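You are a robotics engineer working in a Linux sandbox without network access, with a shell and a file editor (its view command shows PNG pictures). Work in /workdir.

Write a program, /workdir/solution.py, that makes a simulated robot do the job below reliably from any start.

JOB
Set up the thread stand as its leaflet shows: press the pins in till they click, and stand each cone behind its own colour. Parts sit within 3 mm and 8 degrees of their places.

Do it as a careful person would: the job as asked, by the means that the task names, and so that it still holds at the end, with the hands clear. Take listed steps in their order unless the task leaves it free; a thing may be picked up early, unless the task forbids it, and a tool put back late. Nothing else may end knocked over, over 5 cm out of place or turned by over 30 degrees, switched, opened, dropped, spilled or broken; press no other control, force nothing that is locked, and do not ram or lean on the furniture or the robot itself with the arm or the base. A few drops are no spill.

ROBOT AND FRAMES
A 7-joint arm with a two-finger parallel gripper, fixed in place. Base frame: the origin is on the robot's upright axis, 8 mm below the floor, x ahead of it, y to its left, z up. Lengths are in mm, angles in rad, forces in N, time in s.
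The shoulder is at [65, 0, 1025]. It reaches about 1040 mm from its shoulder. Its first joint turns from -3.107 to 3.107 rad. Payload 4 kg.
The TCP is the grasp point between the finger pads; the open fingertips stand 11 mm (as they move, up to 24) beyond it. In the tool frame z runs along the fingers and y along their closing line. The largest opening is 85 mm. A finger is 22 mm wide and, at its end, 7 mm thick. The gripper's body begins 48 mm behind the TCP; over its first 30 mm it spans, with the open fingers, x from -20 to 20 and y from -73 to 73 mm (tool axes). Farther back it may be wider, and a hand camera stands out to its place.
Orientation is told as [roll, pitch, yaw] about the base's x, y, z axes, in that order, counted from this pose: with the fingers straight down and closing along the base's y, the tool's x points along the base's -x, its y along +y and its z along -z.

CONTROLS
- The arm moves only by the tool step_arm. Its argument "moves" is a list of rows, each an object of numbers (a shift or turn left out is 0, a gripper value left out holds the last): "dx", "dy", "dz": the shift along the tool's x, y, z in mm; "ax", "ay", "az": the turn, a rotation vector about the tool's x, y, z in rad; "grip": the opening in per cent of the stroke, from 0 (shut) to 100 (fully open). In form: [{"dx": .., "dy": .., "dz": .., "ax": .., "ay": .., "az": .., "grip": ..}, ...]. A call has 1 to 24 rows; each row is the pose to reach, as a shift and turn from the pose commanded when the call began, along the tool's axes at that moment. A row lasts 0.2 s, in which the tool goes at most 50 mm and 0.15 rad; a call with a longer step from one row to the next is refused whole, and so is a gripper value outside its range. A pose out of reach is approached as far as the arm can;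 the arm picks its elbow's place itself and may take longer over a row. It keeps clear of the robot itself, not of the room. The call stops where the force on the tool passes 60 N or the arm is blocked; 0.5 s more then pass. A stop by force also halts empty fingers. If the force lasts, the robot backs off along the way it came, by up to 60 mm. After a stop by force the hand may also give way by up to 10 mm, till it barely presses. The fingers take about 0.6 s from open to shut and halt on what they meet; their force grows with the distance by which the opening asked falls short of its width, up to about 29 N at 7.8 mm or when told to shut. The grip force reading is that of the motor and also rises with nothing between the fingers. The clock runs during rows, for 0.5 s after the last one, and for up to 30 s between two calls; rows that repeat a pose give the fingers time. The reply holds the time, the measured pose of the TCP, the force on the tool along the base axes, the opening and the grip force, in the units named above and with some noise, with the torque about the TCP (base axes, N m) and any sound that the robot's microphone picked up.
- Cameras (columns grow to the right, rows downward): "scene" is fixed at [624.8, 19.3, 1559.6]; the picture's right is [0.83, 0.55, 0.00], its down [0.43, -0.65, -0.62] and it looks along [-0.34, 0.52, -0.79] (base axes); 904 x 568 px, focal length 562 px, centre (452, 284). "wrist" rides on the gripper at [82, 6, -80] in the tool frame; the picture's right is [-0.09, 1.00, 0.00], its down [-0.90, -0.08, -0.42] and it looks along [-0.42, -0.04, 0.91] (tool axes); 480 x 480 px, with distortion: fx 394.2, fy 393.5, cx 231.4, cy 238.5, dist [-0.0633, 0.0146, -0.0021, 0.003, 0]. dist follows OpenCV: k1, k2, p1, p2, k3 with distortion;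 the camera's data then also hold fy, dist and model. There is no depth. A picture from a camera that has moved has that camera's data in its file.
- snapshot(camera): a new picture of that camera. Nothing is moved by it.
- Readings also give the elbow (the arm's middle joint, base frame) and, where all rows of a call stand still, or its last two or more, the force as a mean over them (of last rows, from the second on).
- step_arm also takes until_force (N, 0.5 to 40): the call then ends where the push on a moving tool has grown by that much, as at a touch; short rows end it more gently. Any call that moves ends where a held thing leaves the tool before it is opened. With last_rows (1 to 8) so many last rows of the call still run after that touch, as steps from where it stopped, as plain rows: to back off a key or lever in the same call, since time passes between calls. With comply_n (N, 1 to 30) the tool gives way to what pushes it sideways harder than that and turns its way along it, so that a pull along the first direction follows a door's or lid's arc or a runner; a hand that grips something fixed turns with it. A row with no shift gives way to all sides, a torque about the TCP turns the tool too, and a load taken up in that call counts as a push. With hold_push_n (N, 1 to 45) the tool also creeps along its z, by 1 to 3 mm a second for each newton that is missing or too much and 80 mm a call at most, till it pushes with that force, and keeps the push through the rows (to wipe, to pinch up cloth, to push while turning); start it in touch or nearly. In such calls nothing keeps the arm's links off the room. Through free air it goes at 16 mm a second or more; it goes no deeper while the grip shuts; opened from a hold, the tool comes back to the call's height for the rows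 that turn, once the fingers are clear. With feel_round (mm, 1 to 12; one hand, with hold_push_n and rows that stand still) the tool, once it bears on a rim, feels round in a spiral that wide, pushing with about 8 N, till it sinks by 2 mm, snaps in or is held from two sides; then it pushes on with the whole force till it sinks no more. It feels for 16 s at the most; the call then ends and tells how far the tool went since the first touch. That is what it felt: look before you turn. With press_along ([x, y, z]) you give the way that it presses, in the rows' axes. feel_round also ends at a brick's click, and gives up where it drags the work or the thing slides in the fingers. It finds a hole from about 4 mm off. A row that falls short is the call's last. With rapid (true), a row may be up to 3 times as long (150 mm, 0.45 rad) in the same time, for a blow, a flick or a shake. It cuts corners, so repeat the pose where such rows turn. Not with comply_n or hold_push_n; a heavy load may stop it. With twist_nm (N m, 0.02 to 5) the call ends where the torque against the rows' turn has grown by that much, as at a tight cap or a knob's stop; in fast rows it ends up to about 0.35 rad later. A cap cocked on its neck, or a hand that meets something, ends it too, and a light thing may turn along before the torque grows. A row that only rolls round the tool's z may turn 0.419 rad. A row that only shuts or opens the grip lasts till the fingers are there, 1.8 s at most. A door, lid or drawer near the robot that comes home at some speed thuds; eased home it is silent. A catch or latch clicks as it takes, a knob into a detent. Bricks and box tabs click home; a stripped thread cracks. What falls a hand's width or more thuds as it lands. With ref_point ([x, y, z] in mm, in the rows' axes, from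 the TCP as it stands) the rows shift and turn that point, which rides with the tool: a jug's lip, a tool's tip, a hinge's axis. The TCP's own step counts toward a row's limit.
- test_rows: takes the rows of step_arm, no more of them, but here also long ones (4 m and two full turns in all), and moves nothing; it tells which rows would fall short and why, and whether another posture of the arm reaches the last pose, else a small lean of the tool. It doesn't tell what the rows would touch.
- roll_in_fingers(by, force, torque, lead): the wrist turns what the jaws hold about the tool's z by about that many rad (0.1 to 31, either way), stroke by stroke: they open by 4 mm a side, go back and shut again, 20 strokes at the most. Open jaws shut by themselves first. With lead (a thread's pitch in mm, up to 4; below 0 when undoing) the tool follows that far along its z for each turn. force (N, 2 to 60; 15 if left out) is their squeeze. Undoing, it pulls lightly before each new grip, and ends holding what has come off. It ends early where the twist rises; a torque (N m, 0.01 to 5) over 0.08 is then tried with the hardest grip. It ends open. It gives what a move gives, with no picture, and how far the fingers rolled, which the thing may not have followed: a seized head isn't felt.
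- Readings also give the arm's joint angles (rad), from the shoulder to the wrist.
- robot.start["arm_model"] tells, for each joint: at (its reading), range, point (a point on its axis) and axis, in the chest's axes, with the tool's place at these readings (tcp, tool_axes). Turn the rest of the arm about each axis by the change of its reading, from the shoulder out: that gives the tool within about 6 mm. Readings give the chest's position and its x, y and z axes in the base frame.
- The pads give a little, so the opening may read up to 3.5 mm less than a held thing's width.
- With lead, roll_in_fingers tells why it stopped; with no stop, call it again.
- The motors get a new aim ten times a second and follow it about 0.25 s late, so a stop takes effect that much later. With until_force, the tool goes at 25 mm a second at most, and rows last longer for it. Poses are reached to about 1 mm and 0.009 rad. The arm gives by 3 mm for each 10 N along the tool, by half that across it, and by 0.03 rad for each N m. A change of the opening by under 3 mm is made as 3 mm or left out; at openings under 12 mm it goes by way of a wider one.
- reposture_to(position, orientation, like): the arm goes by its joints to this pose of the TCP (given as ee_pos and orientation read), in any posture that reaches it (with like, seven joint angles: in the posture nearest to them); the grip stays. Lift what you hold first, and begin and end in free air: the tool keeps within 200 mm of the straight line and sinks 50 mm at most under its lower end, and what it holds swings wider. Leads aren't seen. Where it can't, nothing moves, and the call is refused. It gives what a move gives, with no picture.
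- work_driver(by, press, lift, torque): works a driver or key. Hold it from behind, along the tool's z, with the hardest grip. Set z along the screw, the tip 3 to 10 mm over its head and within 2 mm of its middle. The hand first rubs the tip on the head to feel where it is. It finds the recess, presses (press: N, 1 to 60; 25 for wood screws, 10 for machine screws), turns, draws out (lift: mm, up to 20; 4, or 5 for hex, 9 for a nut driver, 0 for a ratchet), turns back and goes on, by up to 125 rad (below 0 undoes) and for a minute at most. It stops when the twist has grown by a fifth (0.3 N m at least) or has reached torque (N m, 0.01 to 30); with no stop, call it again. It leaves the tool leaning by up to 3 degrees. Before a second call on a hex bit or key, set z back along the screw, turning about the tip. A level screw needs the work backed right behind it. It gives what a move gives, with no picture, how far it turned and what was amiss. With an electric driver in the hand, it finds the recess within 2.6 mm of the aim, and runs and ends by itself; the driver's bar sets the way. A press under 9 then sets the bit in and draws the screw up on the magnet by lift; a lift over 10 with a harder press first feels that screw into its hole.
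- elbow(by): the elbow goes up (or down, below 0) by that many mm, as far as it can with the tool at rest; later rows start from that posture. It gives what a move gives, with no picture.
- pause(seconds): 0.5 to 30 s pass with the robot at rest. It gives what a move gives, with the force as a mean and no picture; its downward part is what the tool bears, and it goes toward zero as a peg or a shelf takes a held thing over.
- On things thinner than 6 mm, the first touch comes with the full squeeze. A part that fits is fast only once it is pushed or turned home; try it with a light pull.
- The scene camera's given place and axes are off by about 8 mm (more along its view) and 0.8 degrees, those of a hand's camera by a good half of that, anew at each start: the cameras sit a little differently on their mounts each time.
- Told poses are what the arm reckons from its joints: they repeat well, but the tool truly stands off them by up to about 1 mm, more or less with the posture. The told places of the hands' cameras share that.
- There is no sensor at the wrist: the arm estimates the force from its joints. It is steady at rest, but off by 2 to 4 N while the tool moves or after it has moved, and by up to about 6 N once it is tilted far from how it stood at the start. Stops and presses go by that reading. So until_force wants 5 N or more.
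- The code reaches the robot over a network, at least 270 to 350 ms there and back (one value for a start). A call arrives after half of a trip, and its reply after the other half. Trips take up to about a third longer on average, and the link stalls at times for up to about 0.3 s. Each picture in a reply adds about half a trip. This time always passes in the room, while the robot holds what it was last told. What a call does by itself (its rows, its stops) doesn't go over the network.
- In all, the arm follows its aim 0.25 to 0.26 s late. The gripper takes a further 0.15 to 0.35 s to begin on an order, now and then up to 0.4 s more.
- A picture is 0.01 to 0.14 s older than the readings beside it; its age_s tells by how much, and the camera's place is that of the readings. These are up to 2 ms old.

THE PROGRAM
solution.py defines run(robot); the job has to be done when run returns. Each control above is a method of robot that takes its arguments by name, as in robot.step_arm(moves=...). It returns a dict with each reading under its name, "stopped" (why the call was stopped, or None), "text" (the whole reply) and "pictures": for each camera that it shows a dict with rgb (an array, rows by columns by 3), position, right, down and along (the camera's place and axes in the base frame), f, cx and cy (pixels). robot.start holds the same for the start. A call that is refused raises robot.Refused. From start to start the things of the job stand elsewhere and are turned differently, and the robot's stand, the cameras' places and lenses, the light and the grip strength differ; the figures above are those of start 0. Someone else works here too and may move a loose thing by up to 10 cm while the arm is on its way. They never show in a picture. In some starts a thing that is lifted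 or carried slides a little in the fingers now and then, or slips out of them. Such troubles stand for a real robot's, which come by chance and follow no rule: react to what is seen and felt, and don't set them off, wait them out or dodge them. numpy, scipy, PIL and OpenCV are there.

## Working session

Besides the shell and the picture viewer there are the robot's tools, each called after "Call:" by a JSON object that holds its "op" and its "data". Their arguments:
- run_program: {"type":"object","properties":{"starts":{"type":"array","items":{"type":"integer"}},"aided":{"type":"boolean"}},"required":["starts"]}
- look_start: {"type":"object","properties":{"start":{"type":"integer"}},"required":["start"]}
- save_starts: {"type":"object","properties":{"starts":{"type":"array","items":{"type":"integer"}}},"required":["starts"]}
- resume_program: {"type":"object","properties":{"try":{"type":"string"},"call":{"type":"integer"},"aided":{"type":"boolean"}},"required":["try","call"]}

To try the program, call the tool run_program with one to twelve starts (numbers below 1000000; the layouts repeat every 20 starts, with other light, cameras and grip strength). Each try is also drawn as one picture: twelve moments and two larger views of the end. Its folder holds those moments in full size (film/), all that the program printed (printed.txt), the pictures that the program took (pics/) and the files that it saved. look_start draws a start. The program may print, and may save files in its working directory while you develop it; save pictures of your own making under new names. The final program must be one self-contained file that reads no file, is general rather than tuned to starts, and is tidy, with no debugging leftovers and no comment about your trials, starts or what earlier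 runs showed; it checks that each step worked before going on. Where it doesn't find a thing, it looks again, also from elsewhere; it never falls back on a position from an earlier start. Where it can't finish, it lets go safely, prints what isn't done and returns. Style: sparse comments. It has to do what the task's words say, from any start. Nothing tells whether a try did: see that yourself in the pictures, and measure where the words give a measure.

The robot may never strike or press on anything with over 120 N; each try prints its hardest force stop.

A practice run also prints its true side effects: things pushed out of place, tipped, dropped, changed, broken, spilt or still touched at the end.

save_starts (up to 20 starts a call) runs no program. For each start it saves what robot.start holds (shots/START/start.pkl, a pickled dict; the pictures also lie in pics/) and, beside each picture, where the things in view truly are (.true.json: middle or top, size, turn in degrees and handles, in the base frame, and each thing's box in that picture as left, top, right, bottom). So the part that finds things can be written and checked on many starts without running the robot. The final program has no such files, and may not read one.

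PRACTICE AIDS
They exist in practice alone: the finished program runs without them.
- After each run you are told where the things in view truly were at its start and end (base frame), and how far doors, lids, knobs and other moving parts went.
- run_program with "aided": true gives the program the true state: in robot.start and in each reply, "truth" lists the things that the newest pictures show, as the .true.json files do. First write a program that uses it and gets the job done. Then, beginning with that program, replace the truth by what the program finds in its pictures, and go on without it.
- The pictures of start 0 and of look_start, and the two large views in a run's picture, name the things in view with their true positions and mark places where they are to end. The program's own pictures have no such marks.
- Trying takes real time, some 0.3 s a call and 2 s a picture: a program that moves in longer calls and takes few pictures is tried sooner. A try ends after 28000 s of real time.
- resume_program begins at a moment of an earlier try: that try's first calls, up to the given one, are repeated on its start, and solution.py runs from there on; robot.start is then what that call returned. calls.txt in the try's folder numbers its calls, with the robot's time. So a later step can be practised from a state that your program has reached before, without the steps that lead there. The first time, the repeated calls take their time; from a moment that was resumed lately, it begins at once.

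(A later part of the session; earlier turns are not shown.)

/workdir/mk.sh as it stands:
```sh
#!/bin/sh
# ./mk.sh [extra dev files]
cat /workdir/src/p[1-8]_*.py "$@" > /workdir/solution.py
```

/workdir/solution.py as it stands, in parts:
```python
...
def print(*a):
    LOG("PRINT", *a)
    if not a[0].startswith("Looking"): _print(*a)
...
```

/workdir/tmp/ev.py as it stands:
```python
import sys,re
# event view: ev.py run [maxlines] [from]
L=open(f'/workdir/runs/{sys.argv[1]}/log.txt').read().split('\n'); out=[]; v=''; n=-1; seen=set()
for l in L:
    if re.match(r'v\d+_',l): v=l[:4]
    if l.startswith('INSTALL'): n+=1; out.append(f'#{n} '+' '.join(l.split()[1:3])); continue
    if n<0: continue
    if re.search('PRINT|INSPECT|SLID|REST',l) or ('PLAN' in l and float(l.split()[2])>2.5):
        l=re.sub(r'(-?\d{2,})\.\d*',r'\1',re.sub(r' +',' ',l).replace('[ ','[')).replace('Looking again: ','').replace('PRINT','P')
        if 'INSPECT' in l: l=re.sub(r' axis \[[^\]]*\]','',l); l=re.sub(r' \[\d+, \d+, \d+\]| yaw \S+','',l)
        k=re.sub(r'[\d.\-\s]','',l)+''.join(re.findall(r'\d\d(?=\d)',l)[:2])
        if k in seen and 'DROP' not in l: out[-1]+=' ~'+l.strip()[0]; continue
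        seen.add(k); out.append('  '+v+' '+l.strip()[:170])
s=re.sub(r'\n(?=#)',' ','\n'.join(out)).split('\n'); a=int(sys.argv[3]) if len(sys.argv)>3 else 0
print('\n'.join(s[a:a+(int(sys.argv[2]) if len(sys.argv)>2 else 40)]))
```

```bash
cd /workdir && cat src/p8_job.py
```

```text
HOPS = [r * turn(Z * 2 * np.pi * k / n) @ X for r, n in ((0, 2), (0.9, 5), (1.8, 8)) for k in range(n)]
SUPPORTS = {"holder": "pin", "bar": "mast"}
PATIENCE = 8


class Job:
    def __init__(self, robot):
        self.bench = Bench()
        self.arm = Arm(robot, self.bench)
        self.eyes, self.planner = Eyes(self.arm), Planner(self.arm)

    def empty_seats(self):
        """The seats still to fill, in the leaflet's order; inner cones go before outer ones."""
        return [(kind, k) for kind, spec in KIT.items()
                for k in ((1, 2, 3, 0) if kind == "cone" else range(len(spec.seats))) if not self.bench.seated(kind, k)]

    def cones_by_dot(self):
        cones = [part for part in self.bench.parts if part.kind == "cone"]
        if self.bench.missing("cone"):
            return {}
        return {k: cones[i] for k, i in pair_colours(self.eyes.dots, [cone.colour for cone in cones])}

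    def choose(self):
        """The next part and its seat: first what has fallen on the plate, then what has most room."""
        bench, (kind, k) = self.bench, self.empty_seats()[0]
        pairs = [(part, k) for part in bench.loose() if part.kind == kind]
        if kind == "cone":
            pairs = [(cone, k) for k, cone in self.cones_by_dot().items() if cone.seat is None]
        if not pairs:
            raise Trouble(f"a {kind} is missing")

        def crowding(part):
            return sum(1 / (1 + norm(part.p - other.p)) ** 2 for other in bench.parts if other is not part)

        return min(pairs, key=lambda pair: (not over(PLATE, bench.plate.local(pair[0].skin)).any(),
                                            pair[1] != k, crowding(pair[0])))

    def shove(self, part):
        """Pushes a part that the fingers cannot get round out into the open."""
        arm = self.arm
        start, end = self.planner.best_stroke(part)
        back = 5 * unit(start[0] - end[0])
        arm.grip(0)
        arm.travel(raised(start, APPROACH))
        if arm.touch(start, 8) > 4:
            raise Trouble(f"the fingers met something beside the {part.kind}")
        arm.touch(end, 8, slow=0)
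        arm.go((arm.pose[0] + back, end[1]))
        part.adopt(self.bench.rested(part.posed(part.p + arm.pose[0] - start[0], part.R)))
        arm.rise(APPROACH)
        part.adopt(self.eyes.close_look(part)[0])

    def approach(self, part, seat):
        """Brings the open fingers over the part; gives the grasp and where it leads."""
        for tries in range(6):
            plan = self.planner.plan(part, seat)
            if not plan:
                self.shove(part)
                continue
            grasp, goals = plan
            self.arm.travel(backed(grasp.pose, APPROACH), grasp.opening)
            seen = self.eyes.check_loose(part)
            shift, Q = norm(seen.middle - part.middle) + 20 * abs(seen.tilt - part.tilt), seen.R @ part.R.T
            pose = seen.p + Q @ (grasp.pose[0] - part.p), Q @ grasp.pose[1]
            part.adopt(seen)
            if shift < 2.5 + tries:
                return grasp._replace(pose=pose), goals
        raise Trouble(f"the hand cannot get at the {part.kind}")

    def pick(self, part, grasp):
        arm, bench = self.arm, self.bench
        arm.go(backed(grasp.pose, APPROACH - 8))
        if arm.touch(grasp.pose, 8) > 4:
            raise Trouble(f"the fingers met something on their way to the {part.kind}")
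        arm.grip(0)
        held = between_pads(part.seen_from(*arm.measured))
        if not 0.9 * grasp.width - 1.5 < arm.opening < np.ptp(held.skin[:, 1]) + 2.5:
            arm.grip(grasp.opening)
            raise Trouble(f"the fingers missed the {part.kind}")
        bench.parts.remove(part)
        bench.held = held
        arm.rise(45)

    def release(self):
        self.bench.held = None
        self.arm.grip(self.arm.opening + PLAY)
        self.arm.rise(APPROACH + 15)

    def set_down(self, rests):
        """Puts the held part down in the easiest of these ways."""
        arm, bench = self.arm, self.bench
        self.eyes.check_held(arm.snap())
        _, pose, rest = self.planner.best_put(arm.held, rests, arm.opening)
        if not pose:
            rest = arm.held.carried(*arm.pose)
            rest = bench.rested(rest.posed(bench.clearing(rest) + rest.p - rest.middle, rest.R))
            pose = rest.p - arm.pose[1] @ arm.held.p, arm.pose[1]
        arm.travel(raised(pose, HOVER))
        arm.touch(raised(pose, -8), 6)
        if not rest.lying:
            rest = rest.nudged(np.r_[0, 0, 0, swing(rest.R[:, 2], Z)], min(rest.skin, key=lambda point: point[2]))
        rest = bench.rested(rest)
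        bench.parts.append(rest)
        self.release()
        rest.adopt(self.eyes.close_look(rest)[0])

    def line_up(self, k):
        """Holds the part over its seat and measures both; gives the tool at the mouth and at home."""
        arm, bench = self.arm, self.bench
        kind, travel = arm.held.kind, KIT[arm.held.kind].travel
        for _ in range(3):
            planned = arm.held
            pose = self.planner.best_put(planned, [bench.seat(kind, k)], arm.opening).pose
            if not pose:
                raise Trouble(f"the {kind} cannot be brought to its seat as it is held")
            hover = raised(pose, travel + HOVER)
            if kind in ("mast", "bar") or kind == "holder" and planned.R[0, 2] > 0.2:
                # Straight above it, the part would hide its seat from the camera.
                hover = min([(hover[0] + d * hover[1][:, 1], hover[1]) for d in (22, -22)], key=arm.strain)
            arm.travel(hover)
            view = arm.snap()
            load = self.eyes.check_held(view)
            held = load.seen_from(*view.tool)
            if norm(held.skin - planned.skin).max() < 5:
                break
        if not self.eyes.check_plate([view], load):
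            self.eyes.seek()
            raise Trouble("the stand's base is not where it was")
        seat, support = bench.seat(kind, k), bench.seated(SUPPORTS.get(kind), k)
        mouth = seat.at(Z * travel)
        if support:
            others = bench.others(support) + [load]
            seen = search(support, [view], [0, 0, 0, 0.04, 0.04, 0], support.p, others=others)
            seen = fit(seen, [view], [0.5, 0.5, 0.15, 0.03, 0.03, 0.01], support.p, others=others, prior=support)
            if kind == "bar" and seen.score < FAINT:
                support.seat = None
                raise Trouble("the mast has left its place")
            mouth = seen.top if seen.score > FAINT else support.top
        R = pose[1] @ turn(swing(held.R[:, 2], planned.R[:, 2]))
        return [(foot - R @ held.p, R) for foot in (mouth, seat.p)]

    def press_in(self, entry, home):
        """Tells whether the pin went into its hole; a weak grip may leave it short of the click."""
        entered = self.arm.press(entry[0][2] - 3, most=18) < entry[0][2] - 2.5
        if entered:
            self.arm.press(home[0][2] - 2)
        return entered

    def slide_on(self, entry, home):
        """Tells whether the part went in at the mouth and on down to its seat."""
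        pushes = (8, 2.5), (12, 2.5), (18, 2 + 0.1 * (entry[0][2] - home[0][2]))
        entered = self.arm.measured[0][2] < entry[0][2] - 5
        return entered and any(self.arm.touch(raised(home, -4), force) < 4 + slack for force, slack in pushes)

    def insert(self, k):
        """Tries the mouth at the aim, then round it; a miss shifts things, so it looks anew each time."""
        arm = self.arm
        finish = self.press_in if arm.held.kind == "pin" else self.slide_on
        for offset in HOPS:
            entry, home = [(p + share * offset, R) for (p, R), share in zip(self.line_up(k), (1, 0.5))]
            arm.go(raised(entry, HOVER - 10))
            if arm.touch(raised(entry, 4), 8, slow=0) < 3:
                arm.touch(raised(entry, -8), 6)
                if finish(entry, home):
                    return self.release()
            arm.go(raised(arm.pose, max(10, entry[0][2] + 15 - arm.pose[0][2])))
        raise Trouble(f"the {arm.held.kind} did not go onto its seat")

    def press_home(self, k):
        """Presses a pin that stands in its hole with the shut fingertips."""
        arm, bench = self.arm, self.bench
        seat = bench.seat("pin", k)
        pin = on_seat(seat, self.eyes.inspect(seat), bench.others())
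        if pin.score < FAINT or pin.p[2] > seat.p[2] + 11:
            raise Trouble("the pin is not in its hole")
        bench.parts.append(pin)
        under = Part("pin", pin.scale, Z * (fingertip(0) + norm(pin.top - pin.p)), DOWN)
        pose = self.planner.best_put(under, [seat], 0, pin).pose
        if not pose:
            raise Trouble("the hand cannot get at the pin")
        arm.grip(0)
        arm.travel(raised(pose, 25))
        arm.touch(raised(pose, -3), 6)
        arm.press(pose[0][2] - 2.5)
        proud = arm.pose[0][2] - pose[0][2]
        arm.rise(APPROACH)
        if not arm.clicked and abs(proud) > 1.5:
            raise Trouble("the pin does not click home")
        bench.parts.remove(pin)

    def install(self, part, k):
        bench, seat = self.bench, self.bench.seat(part.kind, k)
        self.arm.clicked = False
        if sits(part, seat):
            bench.parts.remove(part)
        else:
            grasp, goals = self.approach(part, seat)
            self.pick(part, grasp)
            if seat not in goals:
                return self.set_down(goals)
            self.insert(k)
        if part.kind == "pin" and not self.arm.clicked:
            self.press_home(k)
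        clicked = part.kind == "pin" and self.arm.clicked
        if not (clicked or self.eyes.check_seated(part.kind, k, [self.arm.snap()])):
            if not self.eyes.check_seated(part.kind, k, self.eyes.inspect(seat)):
                raise Trouble(f"the {part.kind} does not sit in its place")
        part.adopt(seat)
        part.seat = k
        bench.parts.append(part)

    def review(self):
        """Looks at all that still shows of the finished stand."""
        bench = self.bench
        views = self.eyes.sweep(((-60, 0, 1), (60, 0, 1.6)))
        self.eyes.check_plate(views)
        for part in bench.parts:
            if part.kind in ("cone", "bar") and not self.eyes.check_seated(part.kind, part.seat, views):
                part.seat = None
                raise Trouble(f"the {part.kind} has left its place")

    def free_hand(self):
        """Backs off, and puts down whatever is held."""
        arm = self.arm
        load = arm.held and arm.held.carried(*arm.pose)
        arm.back_off()
        if arm.held:
            self.set_down(self.planner.rests(load))

    def let_go(self):
        """Frees the hand at any rate: what cannot be carried away is lowered where it is."""
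        arm = self.arm
            self.free_hand()
        if arm.held:
                arm.touch(raised(arm.pose, self.bench.level(BOARD[4]) - arm.pose[0][2]), 6)
                self.release()

    def assemble(self):
        tries, unsure = Counter(), False
        while self.empty_seats():
            left = len(self.empty_seats())
            tries[left] += 1
            if tries[left] > PATIENCE:
                raise Trouble("too many tries")
            try:
                if unsure:
                    self.free_hand()
                if not self.eyes.first_views:
                    self.eyes.survey()
                elif unsure:
                    self.eyes.seek()
                unsure = False
                self.install(*self.choose())
                if not self.empty_seats():
                    self.review()
            except (Trouble, self.arm.robot.Refused) as trouble:
                print(f"Looking again: {trouble}.")
                unsure = True


def run(robot):
    job = Job(robot)
    try:
        job.assemble()
        print("The thread stand is set up.")
    except Exception as trouble:
        job.let_go()
        left = Counter(kind for kind, _ in job.empty_seats())
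        print(f"Stopped: {trouble}. Not in place: " + ", ".join(f"{n} x {kind}" for kind, n in left.items()) + ".")
```

```bash
cd /workdir && for r in 032_start334 032_start20417 032_start52204 032_start81240; do echo == $r; python tmp/ev.py $r 30; done 2>&1 | cut -c1-200
```

```text
== 032_start334
#0 pin 0 #1 pin 1 #2 pin 2 #3 pin 3
  v032 P the pin slipped out of the fingers.
  v042 INSPECT pin [377 331 756] s0.49 tilt 90 => pin [377 330 757] s0.47 tilt 90 None #4 pin 3
  v042 PLAN cost 4.05 w 9.4/24 toolz [-0.67 0.01 -0.74] uv [210 -84 5.21] #5 holder 0 #6 holder 1
  v047 PLAN cost 3.58 w 24/39 toolz [0.08 0.12 -0.99] uv [344 -171 5.2 ] REST holder [391 348 772] s0.68 tilt 26 axis [0.34 -0.27 0.9 ]
  v049 P no free way for the hand.
  v053 INSPECT holder [391 348 764] s0.56 tilt 97 => holder [391 347 764] s0.68 tilt 97 None #7 holder 1
  v060 PLAN cost 1.31 w 24/39 toolz [-0.07 0.51 -0.86] uv [210 -60 13] REST holder [391 348 772] s0.72 tilt 26 axis [0.34 -0.27 0.9 ]
  v065 INSPECT holder [385 353 766] s0.72 tilt 0 => holder [384 355 767] s0.60 tilt 0 None #8 holder 1 #9 holder 2 #10 holder 3 #11 cone 1 #12 cone 2
  v079 HOLD SLID fit check_held cone score 0.48 [-16 0. 79] -> [-16 -0.41 81] axis [0.24 -0. -0.97] -> [0.24 0.01 -0.97] None #13 cone 3 #14 cone 0 #15 mast 0 #16 bar 0
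  v091 HOLD SLID fit check_held bar score 0.61 [-1.54 -0. 28] -> [-1.87 0.22 32] axis [0.13 0. -0.99] -> [0.13 -0. -0.99] None
  v094 P The thread stand is set up.
== 032_start20417
#0 pin 0 #1 pin 1 #2 pin 2 #3 pin 3 #4 holder 0
  v022 HOLD SLID fit check_held holder score 0.49 [0.03 0. 28] -> [-0.64 -0.02 31] axis [0. -0. -1.] -> [0.02 0. -1. ] None #5 holder 1 #6 holder 2 #7 holder 3 #8 cone 1 #9 cone 2 #10 cone 3
  v040 HOLD SLID fit check_held cone score 0.37 [16 -0. 78] -> [14 -0.16 75] axis [-0.25 0. -0.97] -> [-0.21 0. -0.98] None #11 cone 0 #12 mast 0
  v045 P the mast slipped out of the fingers.
  v055 INSPECT mast [410 424 777] s0.45 tilt 90 => mast [410 424 777] s0.54 tilt 89 None #13 mast 0
  v055 PLAN cost 9.31 w 10/47 toolz [0.01 -0.51 -0.86] uv [127 45 23] REST mast [135 658 844] s0.54 tilt 0 axis [0. 0. 1.]
  v057 HOLD SLID fit check_held mast score 0.25 [-39 0. 49 ] -> [-45 -0.25 44] axis [0.85 -0. -0.53] -> [0.94 0.01 -0.33] None
  v057 P no free way for the hand.
  v061 INSPECT mast [135 658 761] s0.25 tilt 90 => mast [137 654 761] s0.70 tilt 90 None #14 mast 0
  v068 PLAN cost 4.69 w 10/25 toolz [-0.35 0.38 -0.86] uv [-254 0.13 5.95] REST mast [135 658 844] s0.77 tilt 0 axis [0. 0. 1.] ~H ~I #15 mast 0
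  v074 P the fingers missed the mast.
  v084 INSPECT mast [129 651 841] s0.54 tilt 0 => mast [129 651 841] s0.58 tilt 0 None #16 mast 0 #17 bar 0
  v095 P The thread stand is set up.
== 032_start52204
#0 pin 0 #1 pin 1 #2 pin 2 #3 pin 3 #4 holder 0 #5 holder 1 #6 holder 2 #7 holder 3
  v031 HOLD SLID fit check_held holder score 0.50 [-1.85 -0. 29] -> [-1.27 0.07 31] axis [0.13 0. -0.99] -> [0.15 -0. -0.99] None #8 cone 1 #9 cone 2 #10 cone 3 #11 cone 0
  v042 P the cone is not where it was.
  v052 INSPECT cone [120 878 799] s0.60 tilt 2 => cone [121 878 798] s0.61 tilt 1 None #12 cone 0
  v054 HOLD SLID fit check_held cone score 0.55 [-44 0. 65] -> [-44 0.15 71] axis [0.66 0. -0.75] -> [0.61 0. -0.79] None ~H #13 mast 0 #14 bar 0
  v064 P the bar slipped out of the fingers.
  v074 INSPECT bar [438 333 753 ] s0.53 tilt 89 => bar [438 334 755] s0.58 tilt 95 None #15 bar 0
  v074 PLAN cost 1.67 w 13/28 toolz [-0.17 -0.19 -0.97] uv [266 -77 10] REST bar [544 448 773] s0.58 tilt 32 axis [-0.37 -0.37 0.85]
  v079 INSPECT bar [548 444 767] s0.58 tilt 0 => bar [548 447 769] s0.58 tilt 0 None #16 bar 0
  v079 PLAN cost 5.28 w 16/31 toolz [0. -0. -1.] uv [265 91 25]
  v084 P The thread stand is set up.
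== 032_start81240
#0 pin 0 #1 pin 1 #2 pin 2 #3 pin 3 #4 holder 0 #5 holder 1 #6 holder 2 #7 holder 3 #8 cone 1 #9 cone 2 #10 cone 3
  v051 P the cone is not where it was.
  v061 INSPECT cone [89 684 806] s0.60 tilt 1 => cone [90 684 806] s0.59 tilt 1 None #11 cone 3 #12 cone 0
  v066 P the cone slipped out of the fingers.
  v076 INSPECT cone [64 653 806 ] s0.56 tilt 1 => cone [64 653 806] s0.51 tilt 1 None #13 cone 0
  v078 HOLD SLID fit check_held cone score 0.37 [-10 -0. 79] -> [-10 -0.36 81] axis [0.16 0. -0.99] -> [0.15 0.01 -0.99] None #14 mast 0 #15 bar 0
  v086 PLAN cost 2.58 w 16/31 toolz [-0.24 0.01 -0.97] uv [336 -102 7.54]
  v088 HOLD SLID fit check_held bar score 0.62 [3.64 0. 28] -> [3.14 0.27 33] axis [-0.24 -0. -0.97] -> [-0.23 -0. -0.97] None ~H
  v097 P The thread stand is set up.
```

```bash
cd /workdir && cat src/p5_arm.py src/p6_eyes.py
```

```text
RISES = (0, 30, 60, 100, 140, 190, 240)
EASY_REACH, FULL_REACH = 721, 730


class Trouble(Exception):
    """A step did not go as planned."""


def attitude(roll, pitch, yaw):
    return Rotation.from_euler("xyz", [roll, pitch, yaw]).as_matrix() @ DOWN


def raised(pose, by):
    return pose[0] + Z * by, pose[1]


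def backed(pose, by):
    """The pose drawn back as steeply as the plane of the pads allows."""
    y = pose[1][:, 1]
    return pose[0] + by * unit(Z - y[2] * y), pose[1]


class Arm:
    """Moves the tool to poses (position, axes) in the base frame, clear of the bench's things."""

    UPPER, FORE, HAND = 421, 314, 310

    def __init__(self, robot, bench):
        self.robot, self.bench = robot, bench
        self.reading = start = robot.start
        self.shoulder = np.add(start["chest position"], start["arm_model"]["point"][1])
        self.pose = p, R = self.measured
        camera = View(start["pictures"]["wrist"])
        self.mount = R.T @ (camera.eye - p), R.T @ camera.R
        self.fix = np.zeros(6)
        self.clicked = False

    @property
    def measured(self):
        return np.array(self.reading["ee_pos"], float), attitude(*self.reading["orientation"])

    @property
    def opening(self):
        return self.reading["opening"]

    @property
    def held(self):
        return self.bench.held

    def snap(self):
        picture = self.robot.snapshot(camera="wrist")["pictures"]["wrist"]
        return View(picture, self.fix, self.mount, self.opening)

    def wrist(self, pose):
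        return pose[0] - self.HAND * pose[1][:, 2] - self.shoulder

    def high_elbow(self, wrist):
        out = unit(wrist)
        along = min((self.UPPER ** 2 - self.FORE ** 2 + wrist @ wrist) / (2 * norm(wrist)), self.UPPER)
        return along * out + np.sqrt(self.UPPER ** 2 - along ** 2) * unit(Z - out[2] * out)

    def strain(self, pose):
        """How near the joints are to their limits: 0 at ease, 1 where the reach ends."""
        wrist, R = self.wrist(pose), pose[1]
        fore = unit(wrist - self.high_elbow(wrist))
        hinge = unit(np.cross(fore, R[:, 2]))
        bend, twist, roll = np.arccos(np.clip(
            [fore @ R[:, 2], hinge @ unit(np.cross(Z, wrist)), -hinge @ R[:, 1]], -1, 1))
        return max(0, (norm(wrist) - 650) / 84, (340 - norm(wrist)) / 65, (0.6 - bend) / 0.35,
                   (bend - 1.7) / 0.3, (twist - 0.9) / 0.9, (roll - 2.1) / 0.65)

    def within_reach(self, pose, reach=EASY_REACH):
        wrist = self.wrist(pose)
        return pose[0] + unit(wrist) * (np.clip(norm(wrist), 276, reach) - norm(wrist)), pose[1]

    def lean_and_yaw(self, pose):
        """The tool's lean, and its yaw as the last joint has to count it."""
        lean = swing(-Z, pose[1][:, 2])
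        bearing = heading(self.wrist(pose))
        return np.r_[lean, bearing - (bearing - heading(turn(-lean) @ -pose[1][:, 0])) % (2 * np.pi)]

    def between(self, a, b, stride=42.0):
        """Poses from a (left out) to b, with a soft start and end."""
        first, last = self.lean_and_yaw(a), self.lean_and_yaw(b)
        if norm(rotvec(a[1].T @ b[1])) < 0.2 and norm(b[0] - a[0]) < 100:
            last[3] = first[3] + (last[3] - first[3] + np.pi) % (2 * np.pi) - np.pi
        n = int(max(norm(b[0] - a[0]) / stride, norm(last - first) / 0.12)) + 1
        shares = [1.0] if n == 1 else np.r_[np.arange(n) + 0.5, n] / n
        return [(a[0] + t * (b[0] - a[0]), turn(x[:3]) @ attitude(0, 0, x[3]))
                for t in shares for x in [first + t * (last - first)]]

    def arch(self, start, goal, opening, held):
        """Poses that lead up, across and down to the goal, or None; slow where room is scarce."""
        ends = self.bench.gaps([start, goal], opening, held)
        limit = max(1.08, self.strain(start) + 0.1)
        reach = max(EASY_REACH, norm(self.wrist(start)), norm(self.wrist(goal)))
        for (room, stride), rise in itertools.product(((AMPLE - 1, 42), (12, 25), (6, 12)), RISES):
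            z = max(start[0][2], goal[0][2]) + rise
            corners = [start, raised(start, z - start[0][2]), raised(goal, z - goal[0][2]), goal]
            path = []
            for a, b, need in zip(corners, corners[1:], (min(TIGHT, ends[0] - 1), room, TIGHT)):
                if need == room or norm(a[0] - b[0]) > 0.01:
                    fine = [self.within_reach(pose, reach) for pose in self.between(a, b, stride / 2)]
                    if max(map(self.strain, fine)) > limit or self.bench.gaps(fine, opening, held).min() < need:
                        break
                    path += [self.within_reach(pose, reach) for pose in self.between(a, b, stride)]
            else:
                return path + [goal]
        return None

    def free(self, pose, opening, held):
        return self.strain(pose) <= 1 and self.bench.gaps([pose], opening, held)[0] >= TIGHT

    def straightened(self, pose):
        return self.within_reach((pose[0], attitude(0, 0, self.lean_and_yaw(pose)[3])))

    def detours(self, pose):
        aside = [(pose[0] + turn(Z * k * np.pi / 4) @ [110, 0, 20], pose[1]) for k in range(8)]
        return [self.straightened(raised(pose, 30)), *map(self.within_reach, aside)]

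    def route(self, start, goal, opening, held=None):
        """One arch to the goal, else two by way of a pose near either end, else None."""
        if not self.free(goal, opening, held):
            return None
        path = self.arch(start, goal, opening, held)
        for via in self.detours(start) + self.detours(goal):
            if not path and self.free(via, opening, held):
                first = self.arch(start, via, opening, held)
                second = first and self.arch(via, goal, opening, held)
                path = second and first + second
        return path

    def step(self, poses, opening=None, **options):
        """One call of step_arm; tells why it stopped early, if it did."""
        p, R = self.pose
        rows = [dict(zip(("dx", "dy", "dz", "ax", "ay", "az"), np.r_[R.T @ (q - p), rotvec(R.T @ Q)].tolist()))
                for q, Q in poses]
        if opening is not None:
            rows = [dict(row, grip=float(np.clip(opening / 0.85, 0, 100))) for row in rows]
        self.reading = reply = self.robot.step_arm(moves=rows, **options)
        self.clicked |= any(word in str(reply.get("heard")) for word in ("snap", "click"))
        stopped = reply["stopped"] or next((key for key in reply if key.startswith("out of reach")), None)
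        self.pose = poses[-1]
        if stopped and "row's line" in stopped:
            way = unit(self.pose[0] - p)
            self.pose = p + way * (way @ (self.measured[0] - p)), self.pose[1]
        elif stopped:
            self.pose = self.measured
        if self.held and (self.opening < 4 or "left the tool" in str(stopped)):
            kind, self.bench.held = self.held.kind, None
            raise Trouble(f"the {kind} slipped out of the fingers")
        return stopped

    def follow(self, poses, opening=None):
        for k in range(0, len(poses), 22):
            stopped = self.step(poses[k:k + 22], opening)
            if stopped:
                raise Trouble(f"the arm did not get there ({stopped})")
        # Only a share of the error that is left repeats in the next move.
        (p, R), (q, Q) = self.pose, self.measured
        self.pose = p + 0.3 * (q - p), turn(0.3 * rotvec(Q @ R.T)) @ R

    def go(self, goal, opening=None):
        self.follow(self.between(self.pose, goal) + [goal], opening)

    def touch(self, goal, force, slow=10):
        """Goes toward the goal, the last mm slowly; tells how far short of it the hand stays."""
        p, R = goal
        back, length = unit(self.pose[0] - p), norm(self.pose[0] - p) + 1e-6
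        left = np.r_[np.arange(0, min(slow, length), 1.7), np.arange(slow, length, max(5, length / 17))]
        self.step([(p + back * d, R) for d in left[::-1]], until_force=force)
        return back @ (self.measured[0] - p)

    def give(self, force):
        """How far the tool shifts and turns under a force on it."""
        p, R = self.measured
        levers = p - [self.shoulder, self.reading["elbow"], p - self.HAND * R[:, 2]]
        bends = np.cross(levers, force) * [[1e-6], [1e-6], [3e-6]]
        return np.cross(bends, levers).sum(0) + R @ (force @ R * [0.15, 0.15, 0.3]), bends.sum(0)

    def press(self, lowest, most=49):
        """Presses straight down, harder and harder, till it clicks or is that low; gives the height reached."""
        (x, y, _), R = self.pose
        for force in [*range(10, most, 4), most, most]:
            z, (shift, bend) = self.measured[0][2], self.give(force * Z)
            if self.clicked or z < lowest or self.step([([x, y, z] - shift, turn(-bend) @ R)] * 2):
                break
        z = self.measured[0][2]
        self.go((np.array([x, y, z]), R))
        return z

    def grip(self, opening):
        self.step([self.pose] * 3, opening)

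    def rise(self, by):
        column = self.between(self.pose, backed(self.pose, by), 15)
        self.follow([self.within_reach(pose, FULL_REACH) for pose in column])

    def unwind(self):
        """Turns the last joint away from the end of its range."""
        (p, R), roll = self.pose, self.reading["joint angles"][6]
        if abs(roll) > 2.5:
            self.follow([(p, R @ turn(Z * np.sign(roll) * 0.12 * k)) for k in range(1, 7)])

    def travel(self, goal, opening=None):
        sag = self.shoulder[2] + self.high_elbow(self.wrist(self.pose))[2] - self.reading["elbow"][2]
        if sag > 25:
            self.reading = self.robot.elbow(by=float(sag - 4))
        path = self.route(self.pose, goal, opening or self.opening, self.held)
        if path is None:
            raise Trouble("no free way for the hand")
        self.follow(path, opening)
        p, R = self.measured
        if norm(p - goal[0]) > 1.5 or norm(rotvec(R.T @ goal[1])) > 0.012:
            self.pose = p, R
            self.go(goal)

    def back_off(self):
        """Rises and straightens the hand, as far as room and reach allow."""
        with contextlib.suppress(Trouble):
            self.rise(APPROACH)
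        for by in (30, 0):
            with contextlib.suppress(Trouble):
                return self.travel(self.straightened(raised(self.pose, by)))

    def look(self, target, distance, yaw=None, pitch=0.3, roll=0.0):
        """A picture of the target, taken as nearly in the wished attitude as the arm can."""
        sight = self.mount[0] + distance * self.mount[1] @ unit(np.array([0, -0.1, 1]))
        wish = self.lean_and_yaw(self.pose)[3] if yaw is None else yaw
        choices = []
        for change in itertools.product(np.arange(-3, 4) * 0.2, np.arange(-3, 4) * 0.2, np.arange(-6, 7) * 0.5):
            R = attitude(*np.add(change, [roll, pitch, wish]))
            pose = self.within_reach((target - R @ sight, R))
            shift, strain = norm(pose[0] + R @ sight - target) / distance, self.strain(pose)
            if strain < 1 and shift < 0.25:
                choices.append((norm(np.multiply(change, [1, 1, 0.5])) + 2 * shift + 0.2 * strain, pose))
        choices.sort(key=lambda choice: choice[0])
        opening = self.opening if self.held else 85
        for pose in itertools.islice((pose for _, pose in choices if self.free(pose, opening, self.held)), 12):
            if self.route(self.pose, pose, self.opening, self.held):
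                self.travel(pose)
                if self.opening < 80 and not self.held:
                    self.grip(85)
                view = self.snap()
                if self.held:
                    load = self.held.carried(*view.tool)
                    for planes in load.shape.solids:
                        view.block(planes, load.p, load.R)
                return view
        raise Trouble("no place to look from")


# Where to look (x, y in the board's frame), and the hand's yaw against the board in quarter turns.
OVERVIEW = ((-300, 0, 1), (-140, 30, 1), (20, 0, 1), (170, 40, 1), (300, -40, 1), (410, 40, 1), (370, 70, 2))
CROSSWISE = ((420, -40, 0.2), (250, 60, 0.2), (80, -60, 0.2), (-90, 60, 0.2),
             (-280, 0, 1.8), (-60, -40, 2), (120, 60, 2))
OUTSKIRTS = ((540, -60, 1), (500, 200, 1), (280, 240, 1), (40, 240, 1), (-200, 240, 1), (-430, 180, 1), (-500, -60, 1))
NEAR, WIDE = (-500, 540, -210, 260), (-660, 680, -260, 430)
FAINT, SURE = 0.27, 0.08


class Eyes:
    """Finds the things with the hand's camera and keeps the bench up to date."""

    def __init__(self, arm):
        self.arm, self.bench = arm, arm.bench
        self.dots, self.first_views = None, ()

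    def sight_plate(self):
        """Looks where the scene camera points, then farther and farther from there."""
        scene = View(self.arm.robot.start["pictures"]["scene"])
        aim = scene.onto(scene.centre, TABLE + 100)[0] - 100 * Z
        fan = [[*(self.arm.shoulder[:2] + r * np.array([np.cos(a), np.sin(a)])), TABLE]
               for r in (450, 650) for a in np.arange(-2.4, 2.5, 0.4)]
        targets = [aim, aim] + sorted(np.array(fan), key=lambda p: norm(p - aim))
        for target, pitch in zip(targets, itertools.cycle((0.3, -0.1))):
            try:
                view = self.arm.look(target, 430, heading(target - self.arm.shoulder) - np.pi / 2, pitch)
            except Trouble:
                continue
            plate = find_plate(view)
            if plate:
                return view, plate
        raise Trouble("the stand's base was not found")

    def measure_plate(self):
        """Sees the plate from several sides, which also tells how the camera sits on the hand."""
        arm, bench = self.arm, self.bench
        bench.unexplored = TABLE + 270
        arm.unwind()
        sightings = [self.sight_plate()]
        rough = sightings[0][1]
        bench.unexplored = rough.p[2] + 150
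        middle, yaw = rough.at([0, -25, 18]), heading(rough.R[:, 0])
        for distance, spin, pitch, roll in ((300, 0, 0.3, 0.3), (290, 0, 0, -0.2), (290, -1.57, 0.6, 0),
                                            (290, -1.57, 0, 0), (300, -3.14, 0.1, 0), (330, -3.14, 0.4, 0.2),
                                            (330, -2.3, 0.3, 0), (330, -0.8, 0.3, 0)):
            view = arm.look(middle, distance, yaw + spin, pitch, roll)
            plate = find_plate(view)
            if plate:
                sightings.append((view, plate))
            if len(sightings) >= 6:
                arm.fix, bench.plate, misfit = calibrate(sightings)
                if misfit < 0.5:
                    bench.rack = Part("rack", bench.plate.scale, bench.plate.p, bench.plate.R)
                    return [view for view, _ in sightings]
        raise Trouble("the stand's base could not be measured")

    def sweep(self, places):
        board, views = self.bench.rack, []
        self.bench.unexplored = board.p[2] + 190
        for x, y, quarters in places:
            with contextlib.suppress(Trouble):
                views.append(self.arm.look(board.at([x, y, 0]), 400, heading(board.R[:, 0]) - quarters * np.pi / 2))
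        self.bench.unexplored = 0
        if not views:
            raise Trouble("the table cannot be looked over")
        return views

    def enter(self, part, views):
        """Adds the part to the bench if it is missing and the find can be believed."""
        bench = self.bench
        part.colour = colour_of(part, views, bench)
        if bench.missing(part.kind) and surplus(part) > 0 and part.colour is not None:
            if not any(overlaps(part, other) for other in bench.others()):
                bench.parts.append(part)

    def survey(self):
        arm, bench = self.arm, self.bench
        close_views = self.measure_plate()
        views = self.sweep(OVERVIEW)
        arm.fix, bench.plate, _ = calibrate([(view, bench.plate) for view in close_views + views])
        bench.rack = Part("rack", bench.plate.scale, bench.plate.p, bench.plate.R)
        bench.felt = felt_colour(views, bench)
        bench.backdrop = backdrop(views, bench)
        self.dots = [np.mean([view.colours(dot)[0] for view in close_views + views if view.shows(dot)[0]], 0)
                     for dot in bench.plate.at(DOTS)[:, None]]
        for kind in ("pin", "mast", "cone", "holder", "bar"):
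            for part in usual_finds(kind, views, bench, NEAR):
                self.enter(part, views)
        for part in bench.loose():
            part.adopt(max(part, settle(part, views, bench), key=score_of))
        if any(map(bench.missing, KIT)):
            self.seek()
        self.first_views = close_views + views
        if not bench.missing("cone"):
            bench.thread_hues = [hue(part.colour) for part in bench.parts if part.kind == "cone"]

    def inspect(self, find):
        """Views of the find from three sides close by."""
        yaw = heading(find.p - self.arm.shoulder) - np.pi
        distance = 210 + norm(find.skin - find.middle).max()
        views = []
        for spin in (1.4, 0, -1.4):
            with contextlib.suppress(Trouble):
                views.append(self.arm.look(find.middle, distance, yaw + spin, pitch=0.1))
        return views

    def close_look(self, find):
        """The find as it shows close by, and those views; what lies flat has to be new in its place."""
        views = self.inspect(find)
        if find.lying:
            views = [news(view, self.first_views, self.bench) for view in views]
        return settle(find, views, self.bench, enough=1), views

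    def refresh(self, views):
        """Follows what has shifted a little and forgets what is gone."""
        bench = self.bench
        if not self.check_plate(views):
            x, y, _ = bench.rack.local(bench.plate.p)
            shifts = bench.grid((x - 130, x + 130, y - 130, y + 130), 2).reshape(-1, 3) - bench.plate.p
            steps = np.c_[shifts * [1, 1, 0], 0 * shifts]
            plate = bench.plate.nudged(steps[rate(bench.plate, views, steps, bench.plate.p).argmax()], bench.plate.p)
            bench.move_plate(search(plate, views, [20, 20, 0, 0, 0, 0.25], count=8000))
            self.check_plate(views)
        for part in bench.loose():
            part.adopt(settle(part, views, bench))
            if surplus(part) < 2 * SURE * part.lying:
                bench.parts.remove(part)

    def candidates(self, kind, views, area):
        bench = self.bench
        found = usual_finds(kind, views, bench, area)
        seats = [bench.seat(kind, k) for k in range(len(KIT[kind].seats)) if not bench.seated(kind, k)]
        found += [on_seat(seat, views, bench.others()) for seat in seats]
        if kind == "cone":
            found += finds([seat.posed(seat.p + 25 * Z, seat.R) for seat in seats], views, bench)
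        if kind != "bar":
            changes = [news(view, self.first_views, bench) for view in views]
            found += finds(lying_guesses(kind, changes, bench, area), changes, bench)
        return sorted(found, key=surplus, reverse=True)

    def seek(self):
        """Looks over the table, then from other sides and farther out, till every part is found."""
        def promising(find):
            known = bench.others() + [part for part, _ in doubtful if part.kind == find.kind]
            return bench.missing(find.kind) and surplus(find) > -SURE and not any(overlaps(find, o) for o in known)

        bench, views, doubtful = self.bench, [], []
        for places, area in ((OVERVIEW, NEAR), (CROSSWISE, NEAR), (OUTSKIRTS, WIDE)):
            views += self.sweep(places)
            self.refresh(views)
            bench.backdrop = backdrop([*self.first_views, *views], bench)
            for kind in filter(bench.missing, KIT):
                found = filter(promising, self.candidates(kind, views, area))
                for part, close in map(self.close_look, itertools.islice(found, bench.missing(kind) + 2)):
                    if surplus(part) > SURE:
                        self.enter(part, close)
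                    else:
                        doubtful.append((part, close))
            if not any(map(bench.missing, KIT)):
                return
        for part, close in sorted(doubtful, key=lambda look: -surplus(look[0])):
            self.enter(part, close)

    def check_plate(self, views, *in_the_way):
        plate, others = self.bench.plate, [*self.bench.parts, *in_the_way]
        seen = search(plate, views, [4, 4, 0, 0, 0, 0.02], others=others)
        seen = fit(seen, views, [2, 2, 0, 0, 0, 0.005], others=others, prior=plate)
        if seen.score > 0.45:
            self.bench.move_plate(seen)
        return seen.score > 0.45

    def check_loose(self, part):
        """The part as it shows under the open fingers; what stood askew may have settled since."""
        def shown(guess):
            lean = 0.004 if guess.tilt < 0.1 else 0.03
            found = search(guess, [view], [6, 6, 0, 0, 0, 0.1 * (part.tilt > 0.1)], others=others)
            return fit(found, [view], [3, 3, 0.5, lean, lean, 0.05], others=others, prior=guess)

        view, others = self.arm.snap(), self.bench.others(part)
        seen = shown(part)
        if part.tilt > 0.1 and not part.lying:
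            upright = turn(swing(part.R[:, 2], Z)) @ part.R
            flats = [shown(part.posed([*part.p[:2], self.bench.level(z)], upright)) for z in BOARD[4:]]
            seen = max([flat for flat in flats if flat.score > seen.score + 0.05], key=score_of, default=seen)
        if seen.score < min(FAINT, 0.7 * likeness(part) + 0.04):
            raise Trouble(f"the {part.kind} is not where it was")
        return along_gleam(seen, [view])

    def check_held(self, view):
        """The held part as it shows; where it has slid in the fingers, that is noted."""
        p, R = view.tool
        part, pivot = self.bench.held.carried(p, R), p + PAD * R[:, 2]
        kept = fit(part, [view], [0.8, 0.5, 0.4, 0.005, 0.015, 0.005], pivot, R)
        askew = search(part, [view], [6, 0, 12, 0, 0.35, 0], pivot, R, count=2500)
        slips = [fit(askew, [view], [1, 0.5, 5, 0.005, 0.08, 0.005], pivot, R, prior=part)]
        down = unit(R[2, 1] * R[:, 1] - Z)
        for way in [down] + [part.R[:, 0], -part.R[:, 0]] * (part.kind == "bar"):
            for length in np.arange(3, ((pivot - part.skin) @ way).max() + 4, 3):
                slip = part.posed(part.p + length * way, part.R)
                slips.append(fit(slip, [view], [0.8, 0.5, 1.5, 0.005, 0.015, 0.005], pivot, R))
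        least = view.cross_support(kept) - 0.05
        slid = max([slip for slip in slips if view.cross_support(slip) > least], key=score_of, default=kept)
        moved = norm(view.project(slid.skin) - view.project(part.skin)).max()
        if slid.score < kept.score + 0.04 or moved < 4.5:
            return kept
        self.bench.held = slid.seen_from(p, R)
        return slid

    def check_seated(self, kind, k, views):
        seat = self.bench.seat(kind, k)
        seen = on_seat(seat, views, self.bench.others(self.bench.seated(kind, k)))
        return seen.score > FAINT and sits(seen, seat)
```

```bash
cd /workdir && ./mk.sh && python - <<'E'
import ast,re,collections
s=open('solution.py').read()
t=ast.parse(s)
names=[]
for n in ast.walk(t):
    if isinstance(n,(ast.FunctionDef,ast.ClassDef)): names.append(n.name)
for n in t.body:
    if isinstance(n,ast.Assign):
        for tg in n.targets:
            for x in ast.walk(tg):
                if isinstance(x,ast.Name): names.append(x.id)
    if isinstance(n,(ast.Import,ast.ImportFrom)):
        for a in n.names: names.append(a.asname or a.name)
for nm in sorted(set(names)):
    c=len(re.findall(r'\b'+re.escape(nm)+r'\b',s))
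    if c<2: print('unused',nm)
# unused locals / args
for f in ast.walk(t):
    if isinstance(f,ast.FunctionDef):
        st=collections.Counter();ld=collections.Counter()
        for x in ast.walk(f):
            if isinstance(x,ast.Name):
                (st if isinstance(x.ctx,ast.Store) else ld)[x.id]+=1
        for a in f.args.args+f.args.kwonlyargs:
            st[a.arg]+=1
        for k in st:
            if not ld[k] and k not in('_','self'): print('unused local',f.name,k)
# attributes set but never read
sa=set();la=set()
for x in ast.walk(t):
    if isinstance(x,ast.Attribute):
        (sa if isinstance(x.ctx,ast.Store) else la).add(x.attr)
print('attr',sa-la)
print(max(map(len,s.splitlines())),len(s.splitlines()))
E
grep -n "#" solution.py; grep -n "open(\|print(\|import " solution.py; python -c "import solution"
```

```text
attr set()
120 1832
18:# The kit's proportions, in mm at a pin pitch of 66. Its scale and place are measured.
19:# Board frame: origin on the felt under the plate, x along the holes, y from dots to socket.
28:# where it belongs; where it is stored; ways it fits turned about its axis; height at which it is
29:# held; how far it slides into its seat; its tilt when it lies flat; least score of a true find
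1056:        # Only a share of the error that is left repeats in the next move.
1150:# Where to look (x, y in the board's frame), and the hand's yaw against the board in quarter turns.
1679:                # Straight above it, the part would hide its seat from the camera.
2:import contextlib
3:import copy
4:import functools
5:import itertools
6:from collections import Counter, namedtuple
8:import cv2
9:import numpy as np
10:from scipy import ndimage
11:from scipy.optimize import least_squares, linear_sum_assignment
12:from scipy.spatial import KDTree
13:from scipy.spatial.transform import Rotation
1820:                print(f"Looking again: {trouble}.")
1828:        print("The thread stand is set up.")
1832:        print(f"Stopped: {trouble}. Not in place: " + ", ".join(f"{n} x {kind}" for kind, n in left.items()) + ".")
```

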